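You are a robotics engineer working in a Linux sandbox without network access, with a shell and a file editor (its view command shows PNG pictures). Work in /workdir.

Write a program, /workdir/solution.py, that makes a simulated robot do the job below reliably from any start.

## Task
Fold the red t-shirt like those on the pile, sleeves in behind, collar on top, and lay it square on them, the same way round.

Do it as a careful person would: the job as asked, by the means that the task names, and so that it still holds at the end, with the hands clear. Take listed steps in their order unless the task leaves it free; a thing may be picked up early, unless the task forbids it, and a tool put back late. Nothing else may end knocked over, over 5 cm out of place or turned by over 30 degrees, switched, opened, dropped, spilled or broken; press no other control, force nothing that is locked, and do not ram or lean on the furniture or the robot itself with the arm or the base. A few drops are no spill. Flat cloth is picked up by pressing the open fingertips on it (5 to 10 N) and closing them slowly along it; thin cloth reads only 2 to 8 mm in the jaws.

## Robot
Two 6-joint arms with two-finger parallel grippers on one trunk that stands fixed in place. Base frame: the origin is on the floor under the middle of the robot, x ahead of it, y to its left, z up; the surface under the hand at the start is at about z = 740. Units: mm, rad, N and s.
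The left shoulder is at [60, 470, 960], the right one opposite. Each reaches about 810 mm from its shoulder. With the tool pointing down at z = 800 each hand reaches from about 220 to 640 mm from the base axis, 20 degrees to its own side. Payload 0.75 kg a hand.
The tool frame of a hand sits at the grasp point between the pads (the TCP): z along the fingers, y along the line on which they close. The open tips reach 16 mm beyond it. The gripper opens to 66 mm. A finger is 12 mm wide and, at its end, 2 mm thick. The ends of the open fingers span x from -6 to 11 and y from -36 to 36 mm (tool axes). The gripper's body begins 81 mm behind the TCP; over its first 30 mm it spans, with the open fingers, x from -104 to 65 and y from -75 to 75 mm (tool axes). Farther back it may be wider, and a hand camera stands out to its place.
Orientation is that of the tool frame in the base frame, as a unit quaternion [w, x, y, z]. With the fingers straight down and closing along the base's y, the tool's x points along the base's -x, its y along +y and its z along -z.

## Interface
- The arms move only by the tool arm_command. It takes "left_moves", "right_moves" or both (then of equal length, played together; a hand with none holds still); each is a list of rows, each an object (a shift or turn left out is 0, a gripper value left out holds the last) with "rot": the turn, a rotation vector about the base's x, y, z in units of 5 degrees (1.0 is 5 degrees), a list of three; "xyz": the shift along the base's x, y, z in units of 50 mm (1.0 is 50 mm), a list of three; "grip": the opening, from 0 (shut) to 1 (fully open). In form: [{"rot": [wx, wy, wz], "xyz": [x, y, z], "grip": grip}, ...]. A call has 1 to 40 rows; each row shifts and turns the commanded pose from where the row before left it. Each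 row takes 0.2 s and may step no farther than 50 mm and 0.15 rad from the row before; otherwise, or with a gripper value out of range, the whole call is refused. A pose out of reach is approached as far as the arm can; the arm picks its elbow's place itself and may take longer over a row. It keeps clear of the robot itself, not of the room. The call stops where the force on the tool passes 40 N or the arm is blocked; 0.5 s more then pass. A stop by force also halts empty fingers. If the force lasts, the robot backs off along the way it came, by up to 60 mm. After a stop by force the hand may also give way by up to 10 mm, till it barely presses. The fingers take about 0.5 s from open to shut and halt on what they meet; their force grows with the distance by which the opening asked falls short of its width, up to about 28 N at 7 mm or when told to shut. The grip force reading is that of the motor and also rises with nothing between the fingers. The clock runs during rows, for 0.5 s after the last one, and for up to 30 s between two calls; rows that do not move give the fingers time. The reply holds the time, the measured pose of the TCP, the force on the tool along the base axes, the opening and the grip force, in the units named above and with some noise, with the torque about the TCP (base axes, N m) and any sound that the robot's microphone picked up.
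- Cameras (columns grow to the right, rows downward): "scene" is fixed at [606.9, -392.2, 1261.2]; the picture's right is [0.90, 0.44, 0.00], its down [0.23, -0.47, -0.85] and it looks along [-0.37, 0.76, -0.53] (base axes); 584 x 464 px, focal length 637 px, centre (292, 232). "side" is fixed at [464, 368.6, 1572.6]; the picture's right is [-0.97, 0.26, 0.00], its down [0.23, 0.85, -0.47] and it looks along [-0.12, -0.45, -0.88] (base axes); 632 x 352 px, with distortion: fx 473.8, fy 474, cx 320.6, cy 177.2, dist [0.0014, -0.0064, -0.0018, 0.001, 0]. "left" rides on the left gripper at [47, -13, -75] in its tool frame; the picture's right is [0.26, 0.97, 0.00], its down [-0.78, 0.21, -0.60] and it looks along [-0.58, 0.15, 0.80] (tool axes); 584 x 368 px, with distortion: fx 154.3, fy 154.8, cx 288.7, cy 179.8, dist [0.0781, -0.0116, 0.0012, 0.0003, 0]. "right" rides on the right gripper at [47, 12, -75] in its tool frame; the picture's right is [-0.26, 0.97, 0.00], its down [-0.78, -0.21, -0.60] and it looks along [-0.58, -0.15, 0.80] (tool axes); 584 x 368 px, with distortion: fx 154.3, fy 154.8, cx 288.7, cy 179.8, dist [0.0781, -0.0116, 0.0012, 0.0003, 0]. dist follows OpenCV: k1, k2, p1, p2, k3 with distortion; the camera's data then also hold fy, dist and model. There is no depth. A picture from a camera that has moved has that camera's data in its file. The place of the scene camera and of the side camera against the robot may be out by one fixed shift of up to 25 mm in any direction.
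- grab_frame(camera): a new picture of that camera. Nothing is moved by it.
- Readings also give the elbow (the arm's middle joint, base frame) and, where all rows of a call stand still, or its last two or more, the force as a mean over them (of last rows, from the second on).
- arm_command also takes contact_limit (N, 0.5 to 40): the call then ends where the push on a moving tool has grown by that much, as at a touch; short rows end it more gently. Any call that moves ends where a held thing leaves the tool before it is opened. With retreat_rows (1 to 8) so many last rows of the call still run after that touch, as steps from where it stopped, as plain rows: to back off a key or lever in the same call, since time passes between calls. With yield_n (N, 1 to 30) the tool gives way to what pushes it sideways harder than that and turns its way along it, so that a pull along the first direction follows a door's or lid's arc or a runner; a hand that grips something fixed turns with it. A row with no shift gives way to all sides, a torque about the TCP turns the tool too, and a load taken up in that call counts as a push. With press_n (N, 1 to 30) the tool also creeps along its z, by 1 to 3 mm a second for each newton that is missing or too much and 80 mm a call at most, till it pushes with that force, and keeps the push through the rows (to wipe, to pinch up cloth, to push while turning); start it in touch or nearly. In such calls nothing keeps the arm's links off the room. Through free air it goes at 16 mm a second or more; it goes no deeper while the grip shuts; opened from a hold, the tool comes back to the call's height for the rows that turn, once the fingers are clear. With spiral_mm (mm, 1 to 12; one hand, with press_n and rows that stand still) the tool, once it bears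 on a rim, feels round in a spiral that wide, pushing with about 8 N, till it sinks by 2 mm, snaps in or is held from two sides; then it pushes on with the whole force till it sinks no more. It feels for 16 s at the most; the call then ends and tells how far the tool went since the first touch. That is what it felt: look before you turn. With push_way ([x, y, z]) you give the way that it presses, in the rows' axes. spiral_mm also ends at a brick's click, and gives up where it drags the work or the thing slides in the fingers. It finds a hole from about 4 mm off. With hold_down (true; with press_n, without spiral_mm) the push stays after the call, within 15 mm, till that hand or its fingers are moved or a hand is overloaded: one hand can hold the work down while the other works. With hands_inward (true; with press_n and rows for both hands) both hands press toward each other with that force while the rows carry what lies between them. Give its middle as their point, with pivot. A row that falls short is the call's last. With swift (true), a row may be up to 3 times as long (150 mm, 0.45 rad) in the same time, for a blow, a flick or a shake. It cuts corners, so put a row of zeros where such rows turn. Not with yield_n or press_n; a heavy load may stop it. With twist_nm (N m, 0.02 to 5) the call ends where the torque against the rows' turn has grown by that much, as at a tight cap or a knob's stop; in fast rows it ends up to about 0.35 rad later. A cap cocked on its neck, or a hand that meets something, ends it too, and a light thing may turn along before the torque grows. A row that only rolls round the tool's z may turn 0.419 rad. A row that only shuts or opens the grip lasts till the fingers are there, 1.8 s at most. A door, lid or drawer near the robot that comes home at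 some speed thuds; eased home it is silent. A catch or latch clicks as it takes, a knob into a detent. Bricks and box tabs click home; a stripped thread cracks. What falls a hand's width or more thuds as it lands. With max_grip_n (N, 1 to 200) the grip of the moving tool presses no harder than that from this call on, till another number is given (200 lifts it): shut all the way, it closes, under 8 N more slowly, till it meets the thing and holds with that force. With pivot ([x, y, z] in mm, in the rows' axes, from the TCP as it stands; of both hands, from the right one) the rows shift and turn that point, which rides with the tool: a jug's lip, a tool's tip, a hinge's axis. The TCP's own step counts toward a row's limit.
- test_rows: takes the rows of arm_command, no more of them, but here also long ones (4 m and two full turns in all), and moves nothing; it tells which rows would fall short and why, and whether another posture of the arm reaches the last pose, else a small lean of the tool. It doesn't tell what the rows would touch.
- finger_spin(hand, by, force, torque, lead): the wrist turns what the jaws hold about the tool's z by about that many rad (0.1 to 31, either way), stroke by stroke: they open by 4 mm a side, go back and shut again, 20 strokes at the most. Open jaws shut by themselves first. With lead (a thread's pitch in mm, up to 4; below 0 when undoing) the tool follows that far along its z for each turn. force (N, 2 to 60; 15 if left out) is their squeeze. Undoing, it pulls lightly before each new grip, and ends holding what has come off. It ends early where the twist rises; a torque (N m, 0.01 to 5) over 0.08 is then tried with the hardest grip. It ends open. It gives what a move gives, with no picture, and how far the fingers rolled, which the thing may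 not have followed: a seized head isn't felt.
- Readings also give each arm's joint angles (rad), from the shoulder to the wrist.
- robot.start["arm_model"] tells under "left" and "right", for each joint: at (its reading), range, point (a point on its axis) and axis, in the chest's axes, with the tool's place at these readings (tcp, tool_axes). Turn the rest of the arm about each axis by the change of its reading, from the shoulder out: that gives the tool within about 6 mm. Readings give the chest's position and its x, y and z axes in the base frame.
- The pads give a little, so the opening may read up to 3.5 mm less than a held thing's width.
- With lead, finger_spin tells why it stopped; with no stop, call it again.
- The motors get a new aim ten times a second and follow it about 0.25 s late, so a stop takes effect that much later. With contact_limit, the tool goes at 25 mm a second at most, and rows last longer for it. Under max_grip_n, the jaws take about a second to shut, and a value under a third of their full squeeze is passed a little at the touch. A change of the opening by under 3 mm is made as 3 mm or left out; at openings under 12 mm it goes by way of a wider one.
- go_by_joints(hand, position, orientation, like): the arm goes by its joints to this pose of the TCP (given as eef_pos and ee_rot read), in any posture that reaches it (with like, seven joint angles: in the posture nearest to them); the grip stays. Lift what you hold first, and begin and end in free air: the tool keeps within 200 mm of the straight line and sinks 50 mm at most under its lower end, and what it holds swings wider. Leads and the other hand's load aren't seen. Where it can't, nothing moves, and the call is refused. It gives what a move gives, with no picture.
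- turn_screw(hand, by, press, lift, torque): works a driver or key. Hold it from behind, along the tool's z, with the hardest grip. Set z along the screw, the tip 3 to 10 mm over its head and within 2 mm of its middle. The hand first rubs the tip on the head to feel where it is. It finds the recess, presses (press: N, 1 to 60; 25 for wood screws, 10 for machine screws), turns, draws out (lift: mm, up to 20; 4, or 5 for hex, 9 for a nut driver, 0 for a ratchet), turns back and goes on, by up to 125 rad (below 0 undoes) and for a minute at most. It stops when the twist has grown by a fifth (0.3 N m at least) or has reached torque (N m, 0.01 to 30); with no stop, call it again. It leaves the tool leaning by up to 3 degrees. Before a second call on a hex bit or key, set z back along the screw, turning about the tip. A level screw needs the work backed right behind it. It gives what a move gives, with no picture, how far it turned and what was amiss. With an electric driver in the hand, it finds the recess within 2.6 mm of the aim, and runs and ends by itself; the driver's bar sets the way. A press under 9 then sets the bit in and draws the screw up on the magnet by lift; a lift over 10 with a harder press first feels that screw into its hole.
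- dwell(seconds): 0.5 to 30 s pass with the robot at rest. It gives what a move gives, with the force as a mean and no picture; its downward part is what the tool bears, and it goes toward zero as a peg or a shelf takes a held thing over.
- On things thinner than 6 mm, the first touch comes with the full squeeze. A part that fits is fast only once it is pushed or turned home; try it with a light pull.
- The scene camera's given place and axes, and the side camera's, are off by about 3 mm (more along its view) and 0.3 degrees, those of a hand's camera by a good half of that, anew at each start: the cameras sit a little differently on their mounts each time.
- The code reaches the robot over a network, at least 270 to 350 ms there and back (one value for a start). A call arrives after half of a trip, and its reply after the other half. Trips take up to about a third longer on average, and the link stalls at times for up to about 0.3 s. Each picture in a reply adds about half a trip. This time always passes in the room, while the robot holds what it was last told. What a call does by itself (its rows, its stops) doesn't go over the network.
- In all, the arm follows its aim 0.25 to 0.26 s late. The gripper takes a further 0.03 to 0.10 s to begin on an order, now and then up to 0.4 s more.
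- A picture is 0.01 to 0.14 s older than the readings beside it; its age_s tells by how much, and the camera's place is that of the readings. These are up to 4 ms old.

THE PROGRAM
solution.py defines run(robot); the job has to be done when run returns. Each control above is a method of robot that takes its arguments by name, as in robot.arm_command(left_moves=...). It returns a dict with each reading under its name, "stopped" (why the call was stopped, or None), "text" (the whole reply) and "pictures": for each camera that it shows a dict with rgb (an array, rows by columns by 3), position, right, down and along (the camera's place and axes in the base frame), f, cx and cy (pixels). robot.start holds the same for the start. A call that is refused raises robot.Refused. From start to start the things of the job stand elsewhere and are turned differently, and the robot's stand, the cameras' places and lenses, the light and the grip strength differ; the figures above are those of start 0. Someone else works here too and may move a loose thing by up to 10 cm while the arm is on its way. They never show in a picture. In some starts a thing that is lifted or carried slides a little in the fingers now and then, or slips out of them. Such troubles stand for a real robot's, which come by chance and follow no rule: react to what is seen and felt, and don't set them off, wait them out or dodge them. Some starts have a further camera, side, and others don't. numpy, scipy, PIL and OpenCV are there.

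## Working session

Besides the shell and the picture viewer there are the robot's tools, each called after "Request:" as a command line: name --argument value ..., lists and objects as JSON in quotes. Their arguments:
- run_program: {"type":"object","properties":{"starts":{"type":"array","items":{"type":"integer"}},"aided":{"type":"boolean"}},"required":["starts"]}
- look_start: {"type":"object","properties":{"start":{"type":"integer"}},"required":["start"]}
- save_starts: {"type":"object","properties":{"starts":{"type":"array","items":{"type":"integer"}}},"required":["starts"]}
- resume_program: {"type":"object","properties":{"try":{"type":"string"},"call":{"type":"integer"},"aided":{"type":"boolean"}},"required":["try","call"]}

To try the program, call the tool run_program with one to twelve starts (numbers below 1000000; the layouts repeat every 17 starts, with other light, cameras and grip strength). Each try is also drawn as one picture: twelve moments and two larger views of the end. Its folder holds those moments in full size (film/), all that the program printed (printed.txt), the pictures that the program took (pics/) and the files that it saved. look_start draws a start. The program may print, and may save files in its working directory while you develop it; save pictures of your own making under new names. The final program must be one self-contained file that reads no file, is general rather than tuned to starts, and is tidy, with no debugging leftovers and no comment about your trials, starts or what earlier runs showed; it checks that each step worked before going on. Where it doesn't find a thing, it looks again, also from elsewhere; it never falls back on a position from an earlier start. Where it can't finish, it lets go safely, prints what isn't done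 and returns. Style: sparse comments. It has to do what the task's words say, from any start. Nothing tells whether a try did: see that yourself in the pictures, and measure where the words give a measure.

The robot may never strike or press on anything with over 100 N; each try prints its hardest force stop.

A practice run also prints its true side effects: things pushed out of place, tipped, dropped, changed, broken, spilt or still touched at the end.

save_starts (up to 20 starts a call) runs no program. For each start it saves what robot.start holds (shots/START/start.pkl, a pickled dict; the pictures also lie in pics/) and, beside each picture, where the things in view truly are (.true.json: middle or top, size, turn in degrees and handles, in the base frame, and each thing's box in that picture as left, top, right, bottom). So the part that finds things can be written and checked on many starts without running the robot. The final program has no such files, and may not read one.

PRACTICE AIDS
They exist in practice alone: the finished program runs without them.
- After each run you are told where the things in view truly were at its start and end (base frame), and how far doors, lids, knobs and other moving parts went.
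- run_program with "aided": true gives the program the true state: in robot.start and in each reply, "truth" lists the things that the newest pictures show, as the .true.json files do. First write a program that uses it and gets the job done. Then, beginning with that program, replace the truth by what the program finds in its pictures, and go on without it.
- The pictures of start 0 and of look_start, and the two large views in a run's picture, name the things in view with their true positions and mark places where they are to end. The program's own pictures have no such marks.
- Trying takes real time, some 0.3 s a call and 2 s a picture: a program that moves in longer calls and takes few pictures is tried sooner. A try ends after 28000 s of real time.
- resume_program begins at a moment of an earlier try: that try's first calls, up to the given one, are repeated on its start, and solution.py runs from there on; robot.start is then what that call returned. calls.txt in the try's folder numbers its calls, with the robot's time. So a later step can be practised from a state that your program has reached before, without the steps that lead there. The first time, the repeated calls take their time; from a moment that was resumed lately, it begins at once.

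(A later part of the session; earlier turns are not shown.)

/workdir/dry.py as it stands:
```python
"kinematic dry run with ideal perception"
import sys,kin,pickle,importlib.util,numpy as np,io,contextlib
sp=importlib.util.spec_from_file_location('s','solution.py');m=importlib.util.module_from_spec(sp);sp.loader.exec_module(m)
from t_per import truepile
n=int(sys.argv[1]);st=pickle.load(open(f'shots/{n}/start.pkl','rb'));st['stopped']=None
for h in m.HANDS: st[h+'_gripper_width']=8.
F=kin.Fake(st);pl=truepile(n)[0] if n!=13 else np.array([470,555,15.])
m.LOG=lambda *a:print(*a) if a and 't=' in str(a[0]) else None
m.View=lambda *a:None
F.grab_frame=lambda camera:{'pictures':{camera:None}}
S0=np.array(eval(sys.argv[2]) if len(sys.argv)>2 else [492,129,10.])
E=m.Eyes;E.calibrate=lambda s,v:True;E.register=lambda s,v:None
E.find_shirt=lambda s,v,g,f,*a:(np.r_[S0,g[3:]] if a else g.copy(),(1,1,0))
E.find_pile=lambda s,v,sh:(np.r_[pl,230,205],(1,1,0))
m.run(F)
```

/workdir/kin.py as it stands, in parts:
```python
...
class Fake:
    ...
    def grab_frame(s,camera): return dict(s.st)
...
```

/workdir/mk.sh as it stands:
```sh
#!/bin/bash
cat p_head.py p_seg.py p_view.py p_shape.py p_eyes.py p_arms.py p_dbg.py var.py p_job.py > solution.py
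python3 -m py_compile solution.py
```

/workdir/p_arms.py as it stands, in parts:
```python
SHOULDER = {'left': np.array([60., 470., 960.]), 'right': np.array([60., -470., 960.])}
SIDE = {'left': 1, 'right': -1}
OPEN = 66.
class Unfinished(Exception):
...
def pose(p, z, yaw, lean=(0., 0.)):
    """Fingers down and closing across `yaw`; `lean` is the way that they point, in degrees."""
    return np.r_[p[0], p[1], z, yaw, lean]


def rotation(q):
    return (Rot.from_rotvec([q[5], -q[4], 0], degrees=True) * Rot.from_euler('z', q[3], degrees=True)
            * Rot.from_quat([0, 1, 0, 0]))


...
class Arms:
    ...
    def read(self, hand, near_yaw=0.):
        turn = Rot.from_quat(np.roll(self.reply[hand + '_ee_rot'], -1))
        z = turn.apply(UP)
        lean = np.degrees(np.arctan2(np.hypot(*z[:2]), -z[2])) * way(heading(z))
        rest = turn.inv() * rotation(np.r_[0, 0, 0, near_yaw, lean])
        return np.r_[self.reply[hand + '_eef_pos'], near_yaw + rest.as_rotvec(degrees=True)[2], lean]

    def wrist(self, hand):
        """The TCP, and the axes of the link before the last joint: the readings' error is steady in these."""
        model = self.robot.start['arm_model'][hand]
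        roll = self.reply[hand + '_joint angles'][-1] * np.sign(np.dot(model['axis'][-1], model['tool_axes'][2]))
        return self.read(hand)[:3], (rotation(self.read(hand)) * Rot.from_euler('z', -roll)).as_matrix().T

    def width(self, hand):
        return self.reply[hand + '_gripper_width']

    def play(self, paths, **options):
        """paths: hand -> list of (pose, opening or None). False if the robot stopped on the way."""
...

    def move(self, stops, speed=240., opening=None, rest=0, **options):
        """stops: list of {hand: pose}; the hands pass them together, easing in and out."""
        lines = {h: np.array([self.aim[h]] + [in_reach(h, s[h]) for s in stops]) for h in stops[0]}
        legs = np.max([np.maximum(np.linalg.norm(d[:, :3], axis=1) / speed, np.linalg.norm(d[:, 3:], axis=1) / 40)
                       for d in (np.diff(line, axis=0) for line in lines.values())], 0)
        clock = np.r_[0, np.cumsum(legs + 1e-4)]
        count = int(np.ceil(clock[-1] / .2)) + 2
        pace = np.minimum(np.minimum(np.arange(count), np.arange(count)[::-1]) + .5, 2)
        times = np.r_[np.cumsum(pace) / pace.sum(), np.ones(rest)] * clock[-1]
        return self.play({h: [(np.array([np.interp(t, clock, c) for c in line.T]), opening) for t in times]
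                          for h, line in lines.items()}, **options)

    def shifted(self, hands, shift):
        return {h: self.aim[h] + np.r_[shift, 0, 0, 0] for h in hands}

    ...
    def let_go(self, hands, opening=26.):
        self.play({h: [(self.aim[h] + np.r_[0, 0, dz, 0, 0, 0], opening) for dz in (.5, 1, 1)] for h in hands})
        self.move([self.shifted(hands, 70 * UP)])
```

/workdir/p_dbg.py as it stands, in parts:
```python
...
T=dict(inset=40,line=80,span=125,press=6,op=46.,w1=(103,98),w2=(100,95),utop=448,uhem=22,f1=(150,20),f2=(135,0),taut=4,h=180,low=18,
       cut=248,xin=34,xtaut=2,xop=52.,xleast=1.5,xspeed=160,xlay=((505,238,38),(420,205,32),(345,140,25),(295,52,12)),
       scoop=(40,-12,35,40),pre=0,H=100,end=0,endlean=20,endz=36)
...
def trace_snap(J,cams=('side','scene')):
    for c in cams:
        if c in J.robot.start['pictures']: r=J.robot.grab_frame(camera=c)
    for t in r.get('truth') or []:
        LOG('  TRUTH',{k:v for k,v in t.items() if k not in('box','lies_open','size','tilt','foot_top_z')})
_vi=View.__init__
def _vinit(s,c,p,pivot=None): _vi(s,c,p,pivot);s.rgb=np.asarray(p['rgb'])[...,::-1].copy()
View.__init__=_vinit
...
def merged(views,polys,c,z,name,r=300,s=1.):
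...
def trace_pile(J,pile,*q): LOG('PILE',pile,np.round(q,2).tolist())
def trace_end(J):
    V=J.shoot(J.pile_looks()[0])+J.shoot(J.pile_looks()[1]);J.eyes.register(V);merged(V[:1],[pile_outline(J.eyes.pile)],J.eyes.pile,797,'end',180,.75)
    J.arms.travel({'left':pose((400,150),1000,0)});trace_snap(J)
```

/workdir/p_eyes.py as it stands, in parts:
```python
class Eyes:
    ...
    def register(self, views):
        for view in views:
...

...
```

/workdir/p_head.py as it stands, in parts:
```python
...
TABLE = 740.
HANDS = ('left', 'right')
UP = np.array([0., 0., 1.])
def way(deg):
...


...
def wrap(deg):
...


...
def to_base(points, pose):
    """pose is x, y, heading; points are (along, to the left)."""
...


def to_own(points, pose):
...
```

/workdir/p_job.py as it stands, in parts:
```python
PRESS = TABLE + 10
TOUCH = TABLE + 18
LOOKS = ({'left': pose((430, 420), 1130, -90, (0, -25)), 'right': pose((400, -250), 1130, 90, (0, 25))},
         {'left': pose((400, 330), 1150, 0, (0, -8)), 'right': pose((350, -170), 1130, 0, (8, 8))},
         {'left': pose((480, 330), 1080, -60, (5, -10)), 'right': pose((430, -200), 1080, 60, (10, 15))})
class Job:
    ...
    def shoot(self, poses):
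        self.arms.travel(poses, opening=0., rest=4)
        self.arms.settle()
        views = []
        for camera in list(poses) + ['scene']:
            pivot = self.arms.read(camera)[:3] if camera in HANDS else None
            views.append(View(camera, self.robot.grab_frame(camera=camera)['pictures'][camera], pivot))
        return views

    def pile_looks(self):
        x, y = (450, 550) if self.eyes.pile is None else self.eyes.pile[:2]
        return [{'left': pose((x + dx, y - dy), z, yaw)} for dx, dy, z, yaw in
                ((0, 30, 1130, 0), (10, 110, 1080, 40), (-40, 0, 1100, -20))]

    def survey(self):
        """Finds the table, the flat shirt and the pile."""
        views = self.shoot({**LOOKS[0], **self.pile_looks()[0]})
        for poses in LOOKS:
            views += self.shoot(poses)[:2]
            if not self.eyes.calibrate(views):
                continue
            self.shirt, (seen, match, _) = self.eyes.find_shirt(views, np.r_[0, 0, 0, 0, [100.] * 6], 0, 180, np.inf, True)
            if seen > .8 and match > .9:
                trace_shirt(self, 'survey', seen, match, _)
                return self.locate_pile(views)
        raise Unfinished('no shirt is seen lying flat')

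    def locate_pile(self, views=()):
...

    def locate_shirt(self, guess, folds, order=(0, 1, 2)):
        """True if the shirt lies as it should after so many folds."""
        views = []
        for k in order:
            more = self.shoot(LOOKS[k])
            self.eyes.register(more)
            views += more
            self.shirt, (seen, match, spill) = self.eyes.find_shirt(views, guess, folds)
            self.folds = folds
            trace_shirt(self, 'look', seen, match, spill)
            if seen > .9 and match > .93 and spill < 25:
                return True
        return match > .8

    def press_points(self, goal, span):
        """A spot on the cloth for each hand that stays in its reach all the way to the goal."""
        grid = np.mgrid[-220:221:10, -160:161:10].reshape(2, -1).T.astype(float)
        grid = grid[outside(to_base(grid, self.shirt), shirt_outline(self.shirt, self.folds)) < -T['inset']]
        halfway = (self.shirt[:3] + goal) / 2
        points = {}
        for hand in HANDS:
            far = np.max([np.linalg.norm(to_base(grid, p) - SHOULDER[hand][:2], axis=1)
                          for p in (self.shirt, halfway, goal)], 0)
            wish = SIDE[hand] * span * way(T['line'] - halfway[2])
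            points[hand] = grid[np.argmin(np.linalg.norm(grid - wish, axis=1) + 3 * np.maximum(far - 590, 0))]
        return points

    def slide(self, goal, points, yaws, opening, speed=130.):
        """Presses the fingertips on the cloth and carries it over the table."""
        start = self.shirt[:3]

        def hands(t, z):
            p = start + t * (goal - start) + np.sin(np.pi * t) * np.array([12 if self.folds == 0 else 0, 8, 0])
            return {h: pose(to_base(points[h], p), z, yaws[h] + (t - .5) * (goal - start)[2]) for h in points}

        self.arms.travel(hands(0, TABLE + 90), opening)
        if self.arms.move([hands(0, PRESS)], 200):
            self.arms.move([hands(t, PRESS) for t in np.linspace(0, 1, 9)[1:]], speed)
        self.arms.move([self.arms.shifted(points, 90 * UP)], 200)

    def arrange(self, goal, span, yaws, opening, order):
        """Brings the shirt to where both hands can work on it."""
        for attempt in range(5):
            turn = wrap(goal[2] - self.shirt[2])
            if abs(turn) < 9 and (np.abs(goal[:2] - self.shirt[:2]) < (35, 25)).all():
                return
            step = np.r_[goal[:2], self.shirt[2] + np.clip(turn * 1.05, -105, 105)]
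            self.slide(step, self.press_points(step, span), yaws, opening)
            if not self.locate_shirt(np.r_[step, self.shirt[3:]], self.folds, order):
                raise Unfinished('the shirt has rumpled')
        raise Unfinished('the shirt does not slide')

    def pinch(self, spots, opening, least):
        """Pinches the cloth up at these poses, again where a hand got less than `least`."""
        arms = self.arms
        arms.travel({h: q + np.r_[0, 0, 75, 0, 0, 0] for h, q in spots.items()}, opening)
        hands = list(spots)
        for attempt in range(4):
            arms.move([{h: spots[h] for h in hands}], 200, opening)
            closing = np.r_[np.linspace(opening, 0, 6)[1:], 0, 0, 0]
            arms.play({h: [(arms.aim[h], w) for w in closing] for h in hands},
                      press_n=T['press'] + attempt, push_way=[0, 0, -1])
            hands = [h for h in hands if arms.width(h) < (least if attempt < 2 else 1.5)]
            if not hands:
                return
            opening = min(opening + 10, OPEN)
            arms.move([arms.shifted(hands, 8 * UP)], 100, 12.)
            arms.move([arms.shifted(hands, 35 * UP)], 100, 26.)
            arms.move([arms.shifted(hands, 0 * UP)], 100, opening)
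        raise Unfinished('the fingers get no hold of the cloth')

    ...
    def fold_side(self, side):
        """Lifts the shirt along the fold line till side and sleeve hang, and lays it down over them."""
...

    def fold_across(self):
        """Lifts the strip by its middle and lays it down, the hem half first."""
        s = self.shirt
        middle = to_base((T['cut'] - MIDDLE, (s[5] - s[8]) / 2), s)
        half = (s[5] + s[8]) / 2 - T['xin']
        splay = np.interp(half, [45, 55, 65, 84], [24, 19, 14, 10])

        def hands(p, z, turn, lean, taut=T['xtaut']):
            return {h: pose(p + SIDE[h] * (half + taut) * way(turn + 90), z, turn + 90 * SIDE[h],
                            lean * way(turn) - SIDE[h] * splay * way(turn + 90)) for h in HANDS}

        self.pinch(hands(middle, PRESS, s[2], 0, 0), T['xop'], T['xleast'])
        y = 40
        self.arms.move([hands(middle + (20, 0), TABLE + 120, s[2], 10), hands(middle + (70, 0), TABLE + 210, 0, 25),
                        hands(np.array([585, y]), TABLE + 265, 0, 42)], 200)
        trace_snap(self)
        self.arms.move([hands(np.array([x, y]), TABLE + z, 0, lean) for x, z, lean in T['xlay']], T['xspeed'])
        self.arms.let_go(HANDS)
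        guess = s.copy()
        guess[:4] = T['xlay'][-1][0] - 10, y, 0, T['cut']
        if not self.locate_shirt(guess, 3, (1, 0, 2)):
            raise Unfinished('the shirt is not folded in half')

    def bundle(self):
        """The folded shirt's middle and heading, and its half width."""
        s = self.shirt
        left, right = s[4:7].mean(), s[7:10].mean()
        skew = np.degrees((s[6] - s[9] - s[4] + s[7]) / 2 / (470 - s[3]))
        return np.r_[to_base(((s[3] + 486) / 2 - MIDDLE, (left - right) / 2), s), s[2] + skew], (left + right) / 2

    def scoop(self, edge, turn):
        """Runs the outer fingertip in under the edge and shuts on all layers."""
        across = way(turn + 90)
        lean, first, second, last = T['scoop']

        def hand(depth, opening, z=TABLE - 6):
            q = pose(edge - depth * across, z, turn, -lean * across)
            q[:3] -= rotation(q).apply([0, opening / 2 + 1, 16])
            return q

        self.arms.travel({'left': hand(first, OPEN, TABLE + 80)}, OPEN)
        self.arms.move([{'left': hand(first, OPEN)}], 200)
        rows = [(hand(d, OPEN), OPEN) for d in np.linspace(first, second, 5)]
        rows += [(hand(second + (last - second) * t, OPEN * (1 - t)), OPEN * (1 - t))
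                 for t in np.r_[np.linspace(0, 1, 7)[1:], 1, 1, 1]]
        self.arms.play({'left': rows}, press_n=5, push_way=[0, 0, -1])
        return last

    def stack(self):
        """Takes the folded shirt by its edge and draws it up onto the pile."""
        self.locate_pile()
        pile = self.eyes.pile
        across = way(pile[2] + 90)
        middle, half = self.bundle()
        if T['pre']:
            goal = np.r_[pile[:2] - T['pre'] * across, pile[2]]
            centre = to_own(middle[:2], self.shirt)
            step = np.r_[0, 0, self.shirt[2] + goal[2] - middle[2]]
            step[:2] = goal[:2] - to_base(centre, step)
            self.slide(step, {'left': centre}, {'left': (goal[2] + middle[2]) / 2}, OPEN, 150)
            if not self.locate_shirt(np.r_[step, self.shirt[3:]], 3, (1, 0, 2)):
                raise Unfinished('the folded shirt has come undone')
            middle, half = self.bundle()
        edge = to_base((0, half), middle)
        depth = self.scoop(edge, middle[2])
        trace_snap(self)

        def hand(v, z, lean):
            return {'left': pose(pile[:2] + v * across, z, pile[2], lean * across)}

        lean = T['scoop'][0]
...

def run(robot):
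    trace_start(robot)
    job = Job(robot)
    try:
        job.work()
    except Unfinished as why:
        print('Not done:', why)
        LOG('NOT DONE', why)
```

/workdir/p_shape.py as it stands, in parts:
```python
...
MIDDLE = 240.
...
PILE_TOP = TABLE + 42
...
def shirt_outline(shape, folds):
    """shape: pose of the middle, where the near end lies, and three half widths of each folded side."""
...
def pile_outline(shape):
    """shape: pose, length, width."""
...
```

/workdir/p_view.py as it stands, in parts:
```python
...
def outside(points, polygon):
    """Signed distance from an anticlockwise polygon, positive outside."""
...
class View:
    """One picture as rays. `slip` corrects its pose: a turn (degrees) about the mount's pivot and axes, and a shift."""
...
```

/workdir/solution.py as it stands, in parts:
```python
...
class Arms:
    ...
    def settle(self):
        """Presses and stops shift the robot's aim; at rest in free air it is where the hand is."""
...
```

```bash
cd /workdir; python3 - <<'E'
import re
s=open('p_job.py').read()
s=s.replace('''        self.arms.settle()
        views = []
        for camera in list(poses) + ['scene']:
            pivot = self.arms.read(camera)[:3] if camera in HANDS else None
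            views.append(View(camera, self.robot.grab_frame(camera=camera)['pictures'][camera], pivot))
        return views
''','''        return [View(camera, self.robot.grab_frame(camera=camera)['pictures'][camera],
                     self.arms.wrist(camera) if camera in HANDS else None) for camera in list(poses) + ['scene']]
''')
s=s.replace("((0, 30, 1130, 0), (10, 110, 1080, 40), (-40, 0, 1100, -20))","((-35, 20, 1110, 0), (10, 110, 1080, 40), (-60, 0, 1100, -20))")
s=s.replace("def locate_shirt(self, guess, folds, order=(0, 1, 2)):","def locate_shirt(self, guess, folds):").replace('''        for k in order:
            more = self.shoot(LOOKS[k])''','''        for poses in LOOKS:
            more = self.shoot(poses)''')
s=s.replace("{'left': pose((400, 330), 1150, 0, (0, -8)), 'right': pose((350, -170), 1130, 0, (8, 8))}","{'left': pose((330, 300), 1130, -20, (-12, -12)), 'right': pose((330, -170), 1130, 20, (-8, 10))}")
a=s.index('    def press_points');b=s.index('    def pinch')
s=s[:a]+'''    def press_points(self, goal, span):
        """A spot on the cloth for each hand that stays in its reach all the way to the goal."""
        grid = np.mgrid[-220:221:10, -160:161:10].reshape(2, -1).T.astype(float)
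        grid = grid[outside(to_base(grid, self.shirt), shirt_outline(self.shirt, self.folds)) < -(70 if self.folds else 40)]
        halfway = (self.shirt[:3] + goal) / 2
        points = {}
        for hand in HANDS:
            far = np.max([np.linalg.norm(to_base(grid, p) - SHOULDER[hand][:2], axis=1)
                          for p in (self.shirt, halfway, goal)], 0)
            wish = (SIDE[hand] * span, 0) if self.folds else SIDE[hand] * span * way(80 - halfway[2])
            points[hand] = grid[np.argmin(np.linalg.norm(grid - wish, axis=1) + 3 * np.maximum(far - (T['far'] if self.folds else 590), 0))]
        return points

    def slide(self, goal, points, yaws, opening, speed=130.):
        """Presses the fingertips on the cloth and carries it over the table."""
        start = self.shirt[:3]

        def hands(t, z):
            p = start + t * (goal - start) + np.sin(np.pi * t) * np.array([12 if self.folds == 0 else 0, 8, 0])
            return {h: pose(to_base(points[h], p), z, yaws[h] + (t - .5) * (goal - start)[2]) for h in points}

        self.arms.travel(hands(0, TABLE + 90), opening)
        if self.arms.move([hands(0, PRESS)], 200):
            press = dict(press_n=T['spress'], push_way=[0, 0, -1]) if self.folds and T['spress'] else {}
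            self.arms.move([hands(t, PRESS) for t in np.linspace(0, 1, 9)[1:]], speed, wait=3 if press else 0, **press)
        self.arms.move([self.arms.shifted(points, 90 * UP)], 200)

    def arrange(self, goal, span, yaws, opening, slack):
        """Brings the shirt to where both hands can work on it."""
        for attempt in range(4):
            turn = wrap(goal[2] - self.shirt[2])
            if (np.abs(np.r_[goal[:2] - self.shirt[:2], turn]) < slack).all():
                return
            step = np.r_[goal[:2], self.shirt[2] + np.clip(turn * 1.05, -105, 105)]
            self.slide(step, self.press_points(step, span), yaws, opening)
            if not self.locate_shirt(np.r_[step, self.shirt[3:]], self.folds):
                raise Unfinished('the shirt has rumpled')
        raise Unfinished('the shirt does not slide')

'''+s[b:]
a=s.index('    def fold_across');b=s.index('    def bundle')
s=s[:a]+'''    def astride(self, u):
        """The strip's middle at `u` from the hem, and a function for the two hands' poses across it."""
        s = self.shirt
        left, right = (np.interp(u, np.linspace(s[3], 440, 3), w) for w in (s[4:7], s[7:10]))
        half = (left + right) / 2 - T['xin']
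        splay = np.interp(half, [35, 45, 55, 65, 84], [29, 24, 19, 14, 10])

        def hands(p, z, turn, lean, taut=T['xtaut']):
            return {h: pose(p + SIDE[h] * (half + taut) * way(turn + 90), z, turn + 90 * SIDE[h],
                            lean * way(turn) - SIDE[h] * splay * way(turn + 90)) for h in HANDS}

        return to_base((u - MIDDLE, (left - right) / 2), s), hands

    def fold_across(self):
        """Lifts the strip by its middle and lays it down, the hem half first."""
        s = self.shirt
        middle, hands = self.astride(T['cut'])
        self.pinch(hands(middle, PRESS, s[2], 0, 0), T['xop'], T['xleast'])
        y = 40
        lift = [hands(middle + (20, 0), TABLE + 120, s[2], 10), hands(middle + (65, 0), TABLE + 210, 0, 25),
                hands(np.array([585, y]), TABLE + T['xh'], 0, 42)]
        lay = [hands(np.array([x, y]), TABLE + z, 0, lean) for x, z, lean in T['xlay']]
        if T['xone']:
            self.arms.move(lift + lay, T['xspeed'])
        else:
            self.arms.move(lift, 200)
            self.arms.move(lay, T['xspeed'])
        self.arms.let_go(HANDS)
        guess = s.copy()
        guess[:4] = T['xlay'][-1][0] - 10, y, 0, T['cut']
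        if not self.locate_shirt(guess, 3):
            raise Unfinished('the shirt is not folded in half')

    def roll_across(self):
        a = T['roll']
        s = self.shirt
        p, hands = self.astride(a)
        d = way(s[2])
        self.pinch(hands(p, PRESS, s[2], 0, 0), T['xop'], T['xleast'])
        h, back = a + 5, a + 5
        self.arms.move([hands(p + d * back * i, TOUCH + h * j, s[2], lean) for i, j, lean in
                        ((.08, .33, 0), (.4, .76, 0), (1, 1, 10))], 200)
        self.arms.move([hands(p + d * i, TOUCH + j, s[2], lean) for i, j, lean in
                        ((back * .55, h * .7, 15), (back * .2, h * .42, 15), (-8, 26, 15))], 160)
        self.arms.let_go(HANDS)
        guess = s.copy()
        guess[3] = a
        if not self.locate_shirt(guess, 3):
            raise Unfinished('the hem is not tucked under')
        s = self.shirt
        p, hands = self.astride(T['cut'])
        d = way(s[2])
        self.pinch(hands(p, PRESS, s[2], 0, 0), T['xop'], T['xleast'])
        travel = 2 * (T['cut'] - s[3]) + 10
        travel = min(travel, (p[0] - 225) / d[0])
        H = T['rollh']
        self.arms.move([hands(p - d * travel * i, TOUCH + j, s[2], lean) for i, j, lean in
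                        ((.04, H * .35, 5), (.2, H * .8, 10), (.45, H, 15), (.7, H * .85, 15), (.9, H * .5, 10), (1, 34, 0))], 170)
        self.arms.let_go(HANDS)
        guess = s.copy()
        guess[:2] -= d * travel
        guess[3] = T['cut']
        if not self.locate_shirt(guess, 3):
            raise Unfinished('the shirt is not folded in half')

'''+s[b:]
a=s.index('    def scoop');b=s.index('def run(')
s=s[:a]+'''    def scoop(self, edge, turn):
        """Runs the outer fingertip in under the edge and shuts on all layers. Returns the lean and the depth."""
        across = way(turn + 90)
        for lean, first, second, last in (T['scoop'], (25, -10, 25, 42), (10, -7, -7, 50)):
            def hand(depth, opening, z=TABLE + 3):
                q = pose(edge - depth * across, z, turn, -lean * across)
                q[:3] -= rotation(q).apply([0, opening / 2 + 1, 16])
                return q

            self.arms.travel({'left': hand(first, OPEN, TABLE + 80)}, OPEN)
            self.arms.move([{'left': hand(first, OPEN)}], 200)
            rows = [(hand(d, OPEN), OPEN) for d in np.r_[[first] * 3, np.linspace(first, second, T['srows'])]]
            rows += [(hand(second + (last - second) * t, OPEN * (1 - t), TABLE + 3 + T['srise'] * t), OPEN * (1 - t))
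                     for t in np.r_[np.linspace(0, 1, 7)[1:], 1, 1, 1]]
            if self.arms.play({'left': rows[:-9]}, press_n=T['sn'], push_way=[0, 0, -1]):
                self.arms.play({'left': rows[-9:]})
                if self.arms.width('left') > 5.5:
                    return lean, last
            self.arms.move([{'left': self.arms.aim['left'] + np.r_[0, 0, 6, 0, 0, 0]}], 100, 50.)
            self.arms.move([{'left': hand(first - 10, OPEN, TABLE + 20)}], 100, 50.)
        raise Unfinished('the fingers get no hold of the folded shirt')

    def stack(self):
        """Takes the folded shirt by its edge and draws it up onto the pile."""
        self.locate_pile()
        pile = self.eyes.pile
        across = way(pile[2] + 90)
        middle, half = self.bundle()
        s = self.shirt
        ahead = T['ahead']
        u = (s[3] + 486) / 2 + ahead
        edge = to_base((u - MIDDLE, np.interp(u, np.linspace(s[3], 460, 3), s[4:7])), s)
        half = to_own(edge, middle)[1]
        lean, depth = self.scoop(edge, middle[2])
        trace_snap(self, ('side',))

        def hand(v, z, lean):
            return {'left': pose(to_base((ahead + T['endu'], v), pile), z, pile[2], lean * across)}

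        here = self.arms.aim['left']
        stops = [{'left': here + np.r_[15 * way(middle[2] + 90), 30, 0, 0, 0]}]
        if to_own(here[:2], pile)[1] < -300:
            stops.append(hand(-245, TABLE + 60, -lean))
        lean = max(lean, T['carry'])
        self.arms.move(stops + [hand(-150, TOUCH + T['H'], -lean)], 150)
        trace_snap(self, ('side',))
        end = half - depth + T['end']
        self.arms.move([hand(-80, TOUCH + T['H'] + 5, -lean), hand(end - 75, PILE_TOP + T['H2'], -lean * .6),
                        hand(end - 25, PILE_TOP + 48, T['endlean'] * .5 - lean * .2), hand(end, PILE_TOP + T['endz'], T['endlean'])], 120, rest=1)
        trace_snap(self, ('side',))
        self.arms.let_go(['left'], 33.)
        trace_end(self)
        down = dict(push_way=[0, 0, -1])
        at_pile = lambda u, v, z, yaw=0: {'left': pose(to_base((u, v), pile), z, pile[2] + yaw)}
        if T['after'] == 'nudge':
            self.arms.travel(at_pile(0, 0, PILE_TOP + 80), OPEN)
            self.arms.move([at_pile(0, 0, PILE_TOP + 24)], 150)
            self.arms.move([at_pile(*T['nudge'], PILE_TOP + 24)], 40, wait=3, press_n=6, **down)
            self.arms.move([self.arms.shifted(['left'], 70 * UP)])
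            trace_end(self)
        if T['after'] == 'stroke':
            self.arms.travel(at_pile(20, 20, PILE_TOP + 80, -45), 40.)
            self.arms.move([at_pile(20, 20, PILE_TOP + 38, -45)], 150)
            self.arms.move([at_pile(95, 80, PILE_TOP + 34, -45)], 80)
            self.arms.move([self.arms.shifted(['left'], 70 * UP)])
            trace_end(self)

    def work(self):
        self.survey()
        self.arrange(np.array([445, 75, 89.]), 180, {'left': -90, 'right': 50}, 53., (35, 25, 9))
        self.fold_side(1)
        self.fold_side(-1)
        self.arrange(np.array(T['sgoal'], float), T['span'], {'left': T['syaw'][0], 'right': T['syaw'][1]}, 33., (45, 40, 18))
        self.roll_across() if T['roll'] else self.fold_across()
        self.stack()


'''+s[b:]
open('p_job.py','w').write(s)
s=open('p_arms.py').read()
s=s.replace("opening=None, rest=0, **options):\n        \"\"\"stops","opening=None, wait=0, rest=0, **options):\n        \"\"\"stops").replace("times = np.r_[np.cumsum(pace)","times = np.r_[np.zeros(wait), np.cumsum(pace)")
open('p_arms.py','w').write(s)
s=open('p_dbg.py').read()
a=s.index('T=dict(');b=s.index('T0=')
s=s[:a]+'''T=dict(span=120,far=680,spress=7,sgoal=(465,60,0),syaw=(0,0),press=6,op=46.,w1=(100,97),w2=(97,94),utop=448,uhem=22,f1=(150,20),f2=(135,0),taut=4,h=180,low=18,
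       cut=244,xin=50,xtaut=2,xop=56.,xleast=1.5,xspeed=160,xh=262,xone=0,xlay=((505,238,38),(420,205,32),(345,140,25),(295,52,12)),roll=0,rollh=180,
       scoop=(40,-12,33,42),srows=12,sn=2,srise=6,ahead=12,endu=4,carry=40,H=100,H2=65,end=5,endlean=15,endz=36,after='',nudge=(0,-25))
'''+s[b:]
a=s.index('def trace_end')
s=s[:a]+'''def trace_end(J):
    V=J.shoot(J.pile_looks()[0]);J.eyes.register(V);merged(V[:1],[pile_outline(J.eyes.pile)],J.eyes.pile,797,'end',180,.75)
    J.arms.travel({'left':pose((330,330),1100,0)});trace_snap(J,('side',))


'''
s=s.replace("def _vinit(s,c,p,pivot=None): _vi(s,c,p,pivot)","def _vinit(s,c,p,m=None): _vi(s,c,p,m)")
open('p_dbg.py','w').write(s)
E
cat > var.py <<'E'
R=dict(roll=92,sgoal=(545,15,0),xin=36,far=695,span=150)
VAR={0:dict(after='nudge'),1:dict(xin=60,after='stroke',ahead=0),2:dict(xin=42,xtaut=8,ahead=25,after='nudge',nudge=(25,0)),
     3:dict(xone=1,xspeed=240,scoop=(33,-12,30,42),after='stroke'),4:dict(xin=50,xtaut=-4,H=120,H2=80),5:dict(w1=(94,92),w2=(92,90),xin=48,carry=55,after='nudge',nudge=(0,25)),
     6:dict(xin=55,xtaut=7,scoop=(47,-12,38,45),spress=10),7:dict(R,after='stroke'),8:dict(R,rollh=130,ahead=25),9:dict(R,rollh=205,xin=48,carry=55),
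     11:dict(R,roll=75,xin=28),12:dict(xin=50,xop=44.,spress=5,H=85,carry=55)}


E
./mk.sh; for s in 0 7; do python3 dry.py $s | grep -B1 -A1 '!!!!' | cut -c1-200; done; python3 dry.py 7 | tail -75 | cut -c1-170
```

```text
  slide        t=68.7 real=0  | l [402.5 123.2 750. ] e[0. 0. 0.] Fz -0.4 w 8.0 0.0 | r [432.7 -75.5 750. ] e[-0.  0.  0.] Fz -1.5 w 8.0 0.0
   [left] rows 19 ikerr 3.6 dq 0.15 clear 36 reach 592 q4 -0.00..0.00 q5 0.75..1.24 q6 -0.17..1.64 !!!!
   [right] rows 19 ikerr 0.0 dq 0.15 clear 76 reach 589 q4 0.00..0.00 q5 1.01..1.26 q6 -0.04..1.83 
--
  pinch        t=115.2 real=1  | l [554.1  77.2 750. ] e[0. 0. 0.] Fz -0.4 w 8.0 0.0 | r [544.2 -44.8 750. ] e[0. 0. 0.] Fz -1.5 w 8.0 0.0
   [left] rows 17 ikerr 0.0 dq 0.16 clear 8 reach 587 q4 -0.02..0.34 q5 0.49..1.14 q6 1.99..2.50 !!!!
   [right] rows 17 ikerr 0.0 dq 0.13 clear 8 reach 589 q4 -0.17..0.23 q5 0.57..1.13 q6 2.22..2.92 !!!!
  roll_across  t=119.4 real=1  | l [241.3 104.6 792. ] e[0. 0. 0.] Fz -0.4 w 8.0 0.0 | r [231.  -21.4 792. ] e[-0. -0.  0.] Fz -1.5 w 8.0 0.0
   [left] rows 3 ikerr 0.0 dq 0.00 clear 9 reach 363 q4 0.34..0.34 q5 0.49..0.49 q6 2.23..2.24 !!!!
   [right] rows 3 ikerr 0.0 dq 0.00 clear 9 reach 428 q4 0.16..0.16 q5 0.57..0.57 q6 2.70..2.70 !!!!
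  let_go       t=120.9 real=1  | l [241.3 104.6 793. ] e[0. 0. 0.] Fz -0.4 w 8.0 0.0 | r [231.  -21.4 793. ] e[-0. -0.  0.] Fz -1.5 w 8.0 0.0
--
  stack        t=166.0 real=1  | l [470.7 593.3 820. ] e[0. 0. 0.] Fz -0.4 w 8.0 0.0
   [left] rows 9 ikerr 0.0 dq 0.08 clear -9 reach 523 q4 -0.00..-0.00 q5 0.93..1.14 q6 -1.18..-1.11 !!!!
  stack        t=168.7 real=1  | l [547.7 650.6 816. ] e[-0. -0.  0.] Fz -0.4 w 8.0 0.0
   [left] rows 4 ikerr 0.0 dq 0.07 clear -9 reach 535 q4 -0.00..-0.00 q5 1.16..1.32 q6 -1.18..-1.18 !!!!
  stack        t=170.3 real=1  | l [547.7 650.6 886. ] e[-0. -0.  0.] Fz -0.4 w 8.0 0.0
   [left] rows 12 ikerr 0.0 dq 0.16 clear -6 reach 531 q4 -0.00..-0.00 q5 1.32..1.75 q6 -1.14..-0.23 !!!!
  shoot        t=173.6 real=1  | l [ 415.  554. 1110.] e[0. 0. 0.] Fz -0.4 w 8.0 0.0
   [right] rows 4 ikerr 0.0 dq 0.06 clear 58 reach 507 q4 0.21..0.24 q5 0.74..0.87 q6 2.35..2.40 
  pinch        t=88.5 real=1  | l [402.6  90.2 750. ] e[-0.  0.  0.] Fz -0.4 w 8.0 0.0 | r [392.6 -33.2 750. ] e[ 0. -0.  0.] Fz -1.5 w 8.0 0.0
   [left] rows 8 ikerr 0.0 dq 0.00 clear 58 reach 477 q4 0.33..0.33 q5 0.72..0.72 q6 2.01..2.01 
   [right] rows 8 ikerr 0.0 dq 0.00 clear 58 reach 505 q4 0.24..0.24 q5 0.74..0.74 q6 2.35..2.35 
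  pinch        t=91.0 real=1  | l [402.6  90.2 750. ] e[-0.  0.  0.] Fz -0.4 w 8.0 0.0 | r [392.6 -33.2 750. ] e[ 0. -0.  0.] Fz -1.5 w 8.0 0.0
   [left] rows 6 ikerr 0.0 dq 0.12 clear 68 reach 533 q4 0.16..0.32 q5 0.74..0.96 q6 2.02..2.09 
   [right] rows 6 ikerr 0.0 dq 0.11 clear 68 reach 549 q4 0.06..0.23 q5 0.76..0.97 q6 2.36..2.39 
  roll_across  t=93.0 real=1  | l [499.5  84.3 855. ] e[0. 0. 0.] Fz -0.4 w 8.0 0.0 | r [489.1 -43.  855. ] e[-0.  0.  0.] Fz -1.5 w 8.0 0.0
   [left] rows 6 ikerr 0.0 dq 0.15 clear 71 reach 524 q4 0.04..0.15 q5 0.43..0.89 q6 2.10..2.29 
   [right] rows 6 ikerr 0.0 dq 0.13 clear 71 reach 542 q4 -0.17..0.04 q5 0.54..0.92 q6 2.41..2.74 
  roll_across  t=95.1 real=1  | l [394.8  92.8 784. ] e[-0.  0.  0.] Fz -0.4 w 8.0 0.0 | r [384.5 -34.5 784. ] e[0. 0. 0.] Fz -1.5 w 8.0 0.0
   [left] rows 3 ikerr 0.0 dq 0.00 clear 71 reach 431 q4 0.04..0.04 q5 0.43..0.43 q6 2.29..2.29 
   [right] rows 3 ikerr 0.0 dq 0.00 clear 71 reach 471 q4 -0.17..-0.17 q5 0.54..0.54 q6 2.74..2.74 
  let_go       t=96.5 real=1  | l [394.8  92.8 785. ] e[-0.  0.  0.] Fz -0.4 w 8.0 0.0 | r [384.5 -34.5 785. ] e[0. 0. 0.] Fz -1.5 w 8.0 0.0
   [left] rows 4 ikerr 0.0 dq 0.07 clear 80 reach 438 q4 0.03..0.04 q5 0.45..0.61 q6 2.29..2.30 
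   [right] rows 4 ikerr 0.0 dq 0.06 clear 80 reach 478 q4 -0.16..-0.13 q5 0.56..0.71 q6 2.70..2.74 
  let_go       t=98.2 real=1  | l [394.8  92.8 855. ] e[-0.  0.  0.] Fz -0.4 w 8.0 0.0 | r [384.5 -34.5 855. ] e[0. 0. 0.] Fz -1.5 w 8.0 0.0
   [left] rows 30 ikerr 0.0 dq 0.18 clear 111 reach 511 q4 0.04..0.44 q5 0.61..1.78 q6 -1.58..2.26 
   [right] rows 30 ikerr 0.0 dq 0.17 clear 101 reach 507 q4 -0.13..0.40 q5 0.71..1.58 q6 -1.15..2.66 
  shoot        t=105.0 real=1  | l [ 430.  420. 1130.] e[0. 0. 0.] Fz -0.4 w 8.0 0.0 | r [ 400. -250. 1130.] e[0. 0. 0.] Fz -1.5 w 8.0 0.0
   [left] rows 26 ikerr 0.0 dq 0.16 clear 123 reach 591 q4 0.26..0.44 q5 1.18..1.76 q6 -1.54..2.03 
   [right] rows 26 ikerr 0.0 dq 0.15 clear 120 reach 592 q4 0.23..0.40 q5 1.14..1.57 q6 -1.12..2.25 
  pinch        t=111.1 real=1  | l [554.1  77.2 825. ] e[0. 0. 0.] Fz -0.4 w 8.0 0.0 | r [544.2 -44.8 825. ] e[0. 0. 0.] Fz -1.5 w 8.0 0.0
   [left] rows 4 ikerr 0.0 dq 0.06 clear 48 reach 591 q4 0.26..0.28 q5 1.10..1.22 q6 1.98..2.02 
   [right] rows 4 ikerr 0.0 dq 0.06 clear 45 reach 591 q4 0.23..0.24 q5 1.03..1.15 q6 2.21..2.24 
  pinch        t=112.7 real=1  | l [554.1  77.2 750. ] e[0. 0. 0.] Fz -0.4 w 8.0 0.0 | r [544.2 -44.8 750. ] e[0. 0. 0.] Fz -1.5 w 8.0 0.0
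   [left] rows 8 ikerr 0.0 dq 0.00 clear 48 reach 589 q4 0.28..0.28 q5 1.10..1.10 q6 1.98..1.98 
   [right] rows 8 ikerr 0.0 dq 0.00 clear 45 reach 590 q4 0.24..0.24 q5 1.03..1.03 q6 2.21..2.21 
  pinch        t=115.2 real=1  | l [554.1  77.2 750. ] e[0. 0. 0.] Fz -0.4 w 8.0 0.0 | r [544.2 -44.8 750. ] e[0. 0. 0.] Fz -1.5 w 8.0 0.0
   [left] rows 17 ikerr 0.0 dq 0.16 clear 8 reach 587 q4 -0.02..0.34 q5 0.49..1.14 q6 1.99..2.50 !!!!
   [right] rows 17 ikerr 0.0 dq 0.13 clear 8 reach 589 q4 -0.17..0.23 q5 0.57..1.13 q6 2.22..2.92 !!!!
  roll_across  t=119.4 real=1  | l [241.3 104.6 792. ] e[0. 0. 0.] Fz -0.4 w 8.0 0.0 | r [231.  -21.4 792. ] e[-0. -0.  0.] Fz -1.5 w 8.0 0.0
   [left] rows 3 ikerr 0.0 dq 0.00 clear 9 reach 363 q4 0.34..0.34 q5 0.49..0.49 q6 2.23..2.24 !!!!
   [right] rows 3 ikerr 0.0 dq 0.00 clear 9 reach 428 q4 0.16..0.16 q5 0.57..0.57 q6 2.70..2.70 !!!!
  let_go       t=120.9 real=1  | l [241.3 104.6 793. ] e[0. 0. 0.] Fz -0.4 w 8.0 0.0 | r [231.  -21.4 793. ] e[-0. -0.  0.] Fz -1.5 w 8.0 0.0
   [left] rows 4 ikerr 0.0 dq 0.08 clear 18 reach 374 q4 0.25..0.33 q5 0.52..0.70 q6 2.25..2.35 
   [right] rows 4 ikerr 0.0 dq 0.07 clear 18 reach 438 q4 0.13..0.15 q5 0.60..0.76 q6 2.71..2.74 
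  let_go       t=122.5 real=1  | l [241.3 104.6 863. ] e[0. 0. 0.] Fz -0.4 w 8.0 0.0 | r [231.  -21.4 863. ] e[-0. -0.  0.] Fz -1.5 w 8.0 0.0
   [left] rows 30 ikerr 0.0 dq 0.17 clear 81 reach 511 q4 0.25..0.44 q5 0.70..1.78 q6 -1.58..2.30 
   [right] rows 30 ikerr 0.0 dq 0.17 clear 81 reach 507 q4 0.13..0.40 q5 0.76..1.58 q6 -1.15..2.70 
  shoot        t=129.4 real=1  | l [ 430.  420. 1130.] e[0. 0. 0.] Fz -0.4 w 8.0 0.0 | r [ 400. -250. 1130.] e[0. 0. 0.] Fz -1.5 w 8.0 0.0
   [left] rows 18 ikerr 0.0 dq 0.11 clear 110 reach 512 q4 -0.00..0.43 q5 1.75..1.80 q6 -1.55..-0.23 
  shoot        t=133.8 real=1  | l [ 415.  554. 1110.] e[0. 0. 0.] Fz -0.4 w 8.0 0.0
   [left] rows 13 ikerr 0.0 dq 0.14 clear 119 reach 500 q4 0.02..1.02 q5 0.72..1.73 q6 -0.25..0.03 
  scoop        t=137.2 real=1  | l [376.2 123.4 854.1] e[-0. -0. -0.] Fz -0.4 w 8.0 0.0
   [left] rows 4 ikerr 0.0 dq 0.11 clear 49 reach 395 q4 1.04..1.24 q5 0.64..0.71 q6 -0.54..-0.29 
  scoop        t=138.9 real=1  | l [376.2 123.4 777.1] e[-0. -0. -0.] Fz -0.4 w 8.0 0.0
   [left] rows 15 ikerr 0.0 dq 0.01 clear 49 reach 418 q4 1.21..1.24 q5 0.60..0.64 q6 -0.54..-0.41 
  scoop        t=142.8 real=1  | l [372.6  78.6 777.1] e[ 0.  0. -0.] Fz -0.4 w 8.0 0.0
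   [left] rows 9 ikerr 0.0 dq 0.02 clear 34 reach 417 q4 1.22..1.27 q5 0.60..0.60 q6 -0.52..-0.43 
  scoop        t=145.4 real=1  | l [373.9  94.8 761.9] e[-0.  0.  0.] Fz -0.4 w 8.0 0.0
   [left] rows 15 ikerr 0.0 dq 0.08 clear 40 reach 417 q4 0.74..1.26 q5 0.61..1.18 q6 -0.65..-0.46 
  stack        t=149.2 real=1  | l [460.8 423.5 858. ] e[ 0. -0.  0.] Fz -0.4 w 8.0 0.0
   [left] rows 14 ikerr 0.0 dq 0.16 clear 53 reach 447 q4 -0.34..0.74 q5 0.84..1.30 q6 -0.70..-0.08 
  stack        t=152.9 real=1  | l [468.1 633.1 818. ] e[0. 0. 0.] Fz -0.4 w 8.0 0.0
   [left] rows 3 ikerr 0.0 dq 0.00 clear 53 reach 425 q4 -0.34..-0.34 q5 0.84..0.84 q6 -0.08..-0.08 
  let_go       t=154.3 real=1  | l [468.1 633.1 819. ] e[0. 0. 0.] Fz -0.4 w 8.0 0.0
   [left] rows 4 ikerr 0.0 dq 0.07 clear 53 reach 439 q4 -0.33..-0.29 q5 0.86..1.02 q6 -0.16..-0.09 
  let_go       t=156.0 real=1  | l [468.1 633.1 889. ] e[0. 0. 0.] Fz -0.4 w 8.0 0.0
   [left] rows 12 ikerr 0.0 dq 0.13 clear 56 reach 505 q4 -0.28..-0.00 q5 1.05..1.75 q6 -0.25..-0.17 
  shoot        t=159.2 real=1  | l [ 415.  554. 1110.] e[0. 0. 0.] Fz -0.4 w 8.0 0.0
   [left] rows 7 ikerr 0.0 dq 0.16 clear 122 reach 500 q4 -0.00..0.00 q5 1.68..1.74 q6 -0.21..0.48 
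  trace_end    t=161.5 real=1  | l [ 330.  330. 1100.] e[0. 0. 0.] Fz -0.4 w 8.0 0.0
   [left] rows 10 ikerr 0.0 dq 0.22 clear 48 reach 451 q4 -0.00..0.00 q5 1.04..1.66 q6 -1.11..0.42 
  stack        t=164.3 real=1  | l [470.7 593.3 862. ] e[0. 0. 0.] Fz -0.4 w 8.0 0.0
   [left] rows 4 ikerr 0.0 dq 0.04 clear 48 reach 440 q4 -0.00..-0.00 q5 0.93..1.02 q6 -1.11..-1.11 
  stack        t=166.0 real=1  | l [470.7 593.3 820. ] e[0. 0. 0.] Fz -0.4 w 8.0 0.0
   [left] rows 9 ikerr 0.0 dq 0.08 clear -9 reach 523 q4 -0.00..-0.00 q5 0.93..1.14 q6 -1.18..-1.11 !!!!
  stack        t=168.7 real=1  | l [547.7 650.6 816. ] e[-0. -0.  0.] Fz -0.4 w 8.0 0.0
   [left] rows 4 ikerr 0.0 dq 0.07 clear -9 reach 535 q4 -0.00..-0.00 q5 1.16..1.32 q6 -1.18..-1.18 !!!!
  stack        t=170.3 real=1  | l [547.7 650.6 886. ] e[-0. -0.  0.] Fz -0.4 w 8.0 0.0
   [left] rows 12 ikerr 0.0 dq 0.16 clear -6 reach 531 q4 -0.00..-0.00 q5 1.32..1.75 q6 -1.14..-0.23 !!!!
  shoot        t=173.6 real=1  | l [ 415.  554. 1110.] e[0. 0. 0.] Fz -0.4 w 8.0 0.0
   [left] rows 7 ikerr 0.0 dq 0.16 clear 122 reach 500 q4 -0.00..0.00 q5 1.68..1.74 q6 -0.21..0.48 
  trace_end    t=175.8 real=1  | l [ 330.  330. 1100.] e[0. 0. 0.] Fz -0.4 w 8.0 0.0
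```

```bash
cd /workdir; python3 - <<'E'
s=open('p_job.py').read()
s=s.replace("(p[0] - 225)","(p[0] - 250)").replace("at_pile = lambda u, v, z, yaw=0: {'left': pose(to_base((u, v), pile), z, pile[2] + yaw)}","at_pile = lambda u, v, z, lean=0: {'left': pose(to_base((u, v), pile), z, pile[2], lean * across)}")
s=s.replace("PILE_TOP + 80, -45), 40.)","PILE_TOP + 80, 10), 26.)").replace("PILE_TOP + 38, -45)","PILE_TOP + 38, 10)").replace("PILE_TOP + 34, -45)","PILE_TOP + 34, 10)")
open('p_job.py','w').write(s)
E
./mk.sh; for s in 0 1 2 3 4 5 6 7 8 9 11 12; do echo == $s; python3 dry.py $s | grep -A2 '!!!!' | grep -e '!!!!' -e 't=' | cut -c1-130 | head -6; done
```

```text
== 0
== 1
   [left] rows 9 ikerr 0.0 dq 0.06 clear -2 reach 457 q4 -0.24..-0.21 q5 0.83..0.95 q6 -0.02..0.14 !!!!
  stack        t=146.1 real=1  | l [478.3 662.  816. ] e[ 0. -0.  0.] Fz -1.0 w 8.0 0.0
   [left] rows 4 ikerr 0.0 dq 0.07 clear -2 reach 470 q4 -0.21..-0.19 q5 0.97..1.13 q6 -0.07..-0.03 !!!!
  stack        t=147.8 real=1  | l [478.3 662.  886. ] e[ 0. -0.  0.] Fz -1.0 w 8.0 0.0
   [left] rows 12 ikerr 0.0 dq 0.11 clear 3 reach 471 q4 -0.18..-0.00 q5 1.14..1.72 q6 -0.24..-0.08 !!!!
  shoot        t=151.0 real=1  | l [ 367.  544. 1110.] e[0. 0. 0.] Fz -1.0 w 8.0 0.0
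== 2
== 3
== 4
== 5
== 6
== 7
   [left] rows 19 ikerr 3.6 dq 0.15 clear 36 reach 592 q4 -0.00..0.00 q5 0.75..1.24 q6 -0.17..1.64 !!!!
  slide        t=73.3 real=0  | l [596.5  30.9 750. ] e[0. 0. 0.] Fz -0.4 w 8.0 0.0 | r [395.5  27.2 750. ] e[0. 0. 0.] Fz -1.5 w 
   [left] rows 17 ikerr 0.0 dq 0.15 clear 10 reach 588 q4 -0.01..0.35 q5 0.51..1.14 q6 1.99..2.46 !!!!
   [right] rows 17 ikerr 0.0 dq 0.14 clear 8 reach 589 q4 -0.15..0.23 q5 0.59..1.13 q6 2.22..2.88 !!!!
  roll_across  t=119.4 real=1  | l [255.1 103.5 792. ] e[-0.  0.  0.] Fz -0.4 w 8.0 0.0 | r [244.9 -22.5 792. ] e[ 0. -0.  0.] Fz 
   [left] rows 3 ikerr 0.0 dq 0.00 clear 10 reach 371 q4 0.34..0.34 q5 0.51..0.52 q6 2.21..2.21 !!!!
== 8
   [left] rows 19 ikerr 3.6 dq 0.15 clear 36 reach 592 q4 -0.00..0.00 q5 0.75..1.24 q6 -0.17..1.64 !!!!
  slide        t=73.3 real=0  | l [596.5  30.9 750. ] e[0. 0. 0.] Fz -0.6 w 8.0 0.1 | r [395.5  27.2 750. ] e[0. 0. 0.] Fz 0.1 w 8
   [left] rows 14 ikerr 0.0 dq 0.19 clear 10 reach 587 q4 -0.00..0.35 q5 0.47..1.10 q6 1.99..2.45 !!!!
   [right] rows 14 ikerr 0.0 dq 0.18 clear 8 reach 589 q4 -0.17..0.23 q5 0.59..1.07 q6 2.22..2.88 !!!!
  roll_across  t=118.8 real=1  | l [255.1 103.5 792. ] e[-0.  0.  0.] Fz -0.6 w 8.0 0.1 | r [244.9 -22.5 792. ] e[ 0. -0.  0.] Fz 
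   [left] rows 3 ikerr 0.0 dq 0.00 clear 10 reach 371 q4 0.34..0.34 q5 0.51..0.52 q6 2.21..2.21 !!!!
== 9
   [left] rows 19 ikerr 3.6 dq 0.15 clear 36 reach 592 q4 -0.00..0.00 q5 0.75..1.24 q6 -0.17..1.64 !!!!
  slide        t=73.3 real=0  | l [596.5  30.9 750. ] e[0. 0. 0.] Fz -0.4 w 8.0 0.0 | r [395.5  27.2 750. ] e[0. 0. 0.] Fz 0.4 w 8
   [left] rows 18 ikerr 0.0 dq 0.16 clear 10 reach 587 q4 0.11..0.58 q5 0.44..1.08 q6 1.93..2.34 !!!!
   [right] rows 18 ikerr 0.0 dq 0.15 clear -5 reach 590 q4 -0.10..0.33 q5 0.47..1.04 q6 2.17..2.82 !!!!
  roll_across  t=119.6 real=1  | l [254.1  91.5 792. ] e[-0. -0.  0.] Fz -0.4 w 8.0 0.0 | r [245.9 -10.5 792. ] e[0. 0. 0.] Fz 0.4
   [left] rows 3 ikerr 0.0 dq 0.00 clear 10 reach 365 q4 0.57..0.57 q5 0.44..0.44 q6 1.98..1.99 !!!!
== 11
   [left] rows 19 ikerr 3.6 dq 0.15 clear 36 reach 592 q4 -0.00..0.00 q5 0.75..1.24 q6 -0.17..1.64 !!!!
  slide        t=73.3 real=0  | l [596.5  30.9 750. ] e[0. 0. 0.] Fz 0.5 w 8.0 0.0 | r [395.5  27.2 750. ] e[0. 0. 0.] Fz 0.3 w 8.
== 12
```

```bash
cd /workdir; sed -i 's/(p\[0\] - 250)/(p[0] - 265)/; s/(.9, H \* .5, 10), (1, 34, 0)/(.9, H * .5, 8), (1, 34, -4)/; s/at_pile(95, 80, PILE_TOP + 34, 10)/at_pile(95, 70, PILE_TOP + 34, 18)/' p_job.py; ./mk.sh; for s in 1 7 9; do echo == $s; python3 dry.py $s | grep -A2 '!!!!' | grep -e '!!!!' -e 't=' | cut -c1-130 | head -6; done
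```

```text
== 1
== 7
   [left] rows 19 ikerr 3.6 dq 0.15 clear 36 reach 592 q4 -0.00..0.00 q5 0.75..1.24 q6 -0.17..1.64 !!!!
  slide        t=73.3 real=0  | l [596.5  30.9 750. ] e[0. 0. 0.] Fz -0.4 w 8.0 0.0 | r [395.5  27.2 750. ] e[0. 0. 0.] Fz -1.5 w 
== 9
   [left] rows 19 ikerr 3.6 dq 0.15 clear 36 reach 592 q4 -0.00..0.00 q5 0.75..1.24 q6 -0.17..1.64 !!!!
  slide        t=73.3 real=0  | l [596.5  30.9 750. ] e[0. 0. 0.] Fz -0.4 w 8.0 0.0 | r [395.5  27.2 750. ] e[0. 0. 0.] Fz 0.4 w 8
   [right] rows 17 ikerr 0.0 dq 0.18 clear 0 reach 590 q4 -0.09..0.42 q5 0.55..1.04 q6 2.17..2.74 !!!!
  roll_across  t=119.4 real=1  | l [269.1  90.3 792. ] e[-0.  0.  0.] Fz -0.4 w 8.0 0.0 | r [260.9 -11.8 792. ] e[ 0. -0.  0.] Fz 
   [right] rows 3 ikerr 0.0 dq 0.00 clear 1 reach 436 q4 0.42..0.42 q5 0.55..0.55 q6 2.39..2.39 !!!!
  let_go       t=120.9 real=1  | l [269.1  90.3 793. ] e[-0.  0.  0.] Fz -0.4 w 8.0 0.0 | r [260.9 -11.8 793. ] e[ 0. -0.  0.] Fz 
```

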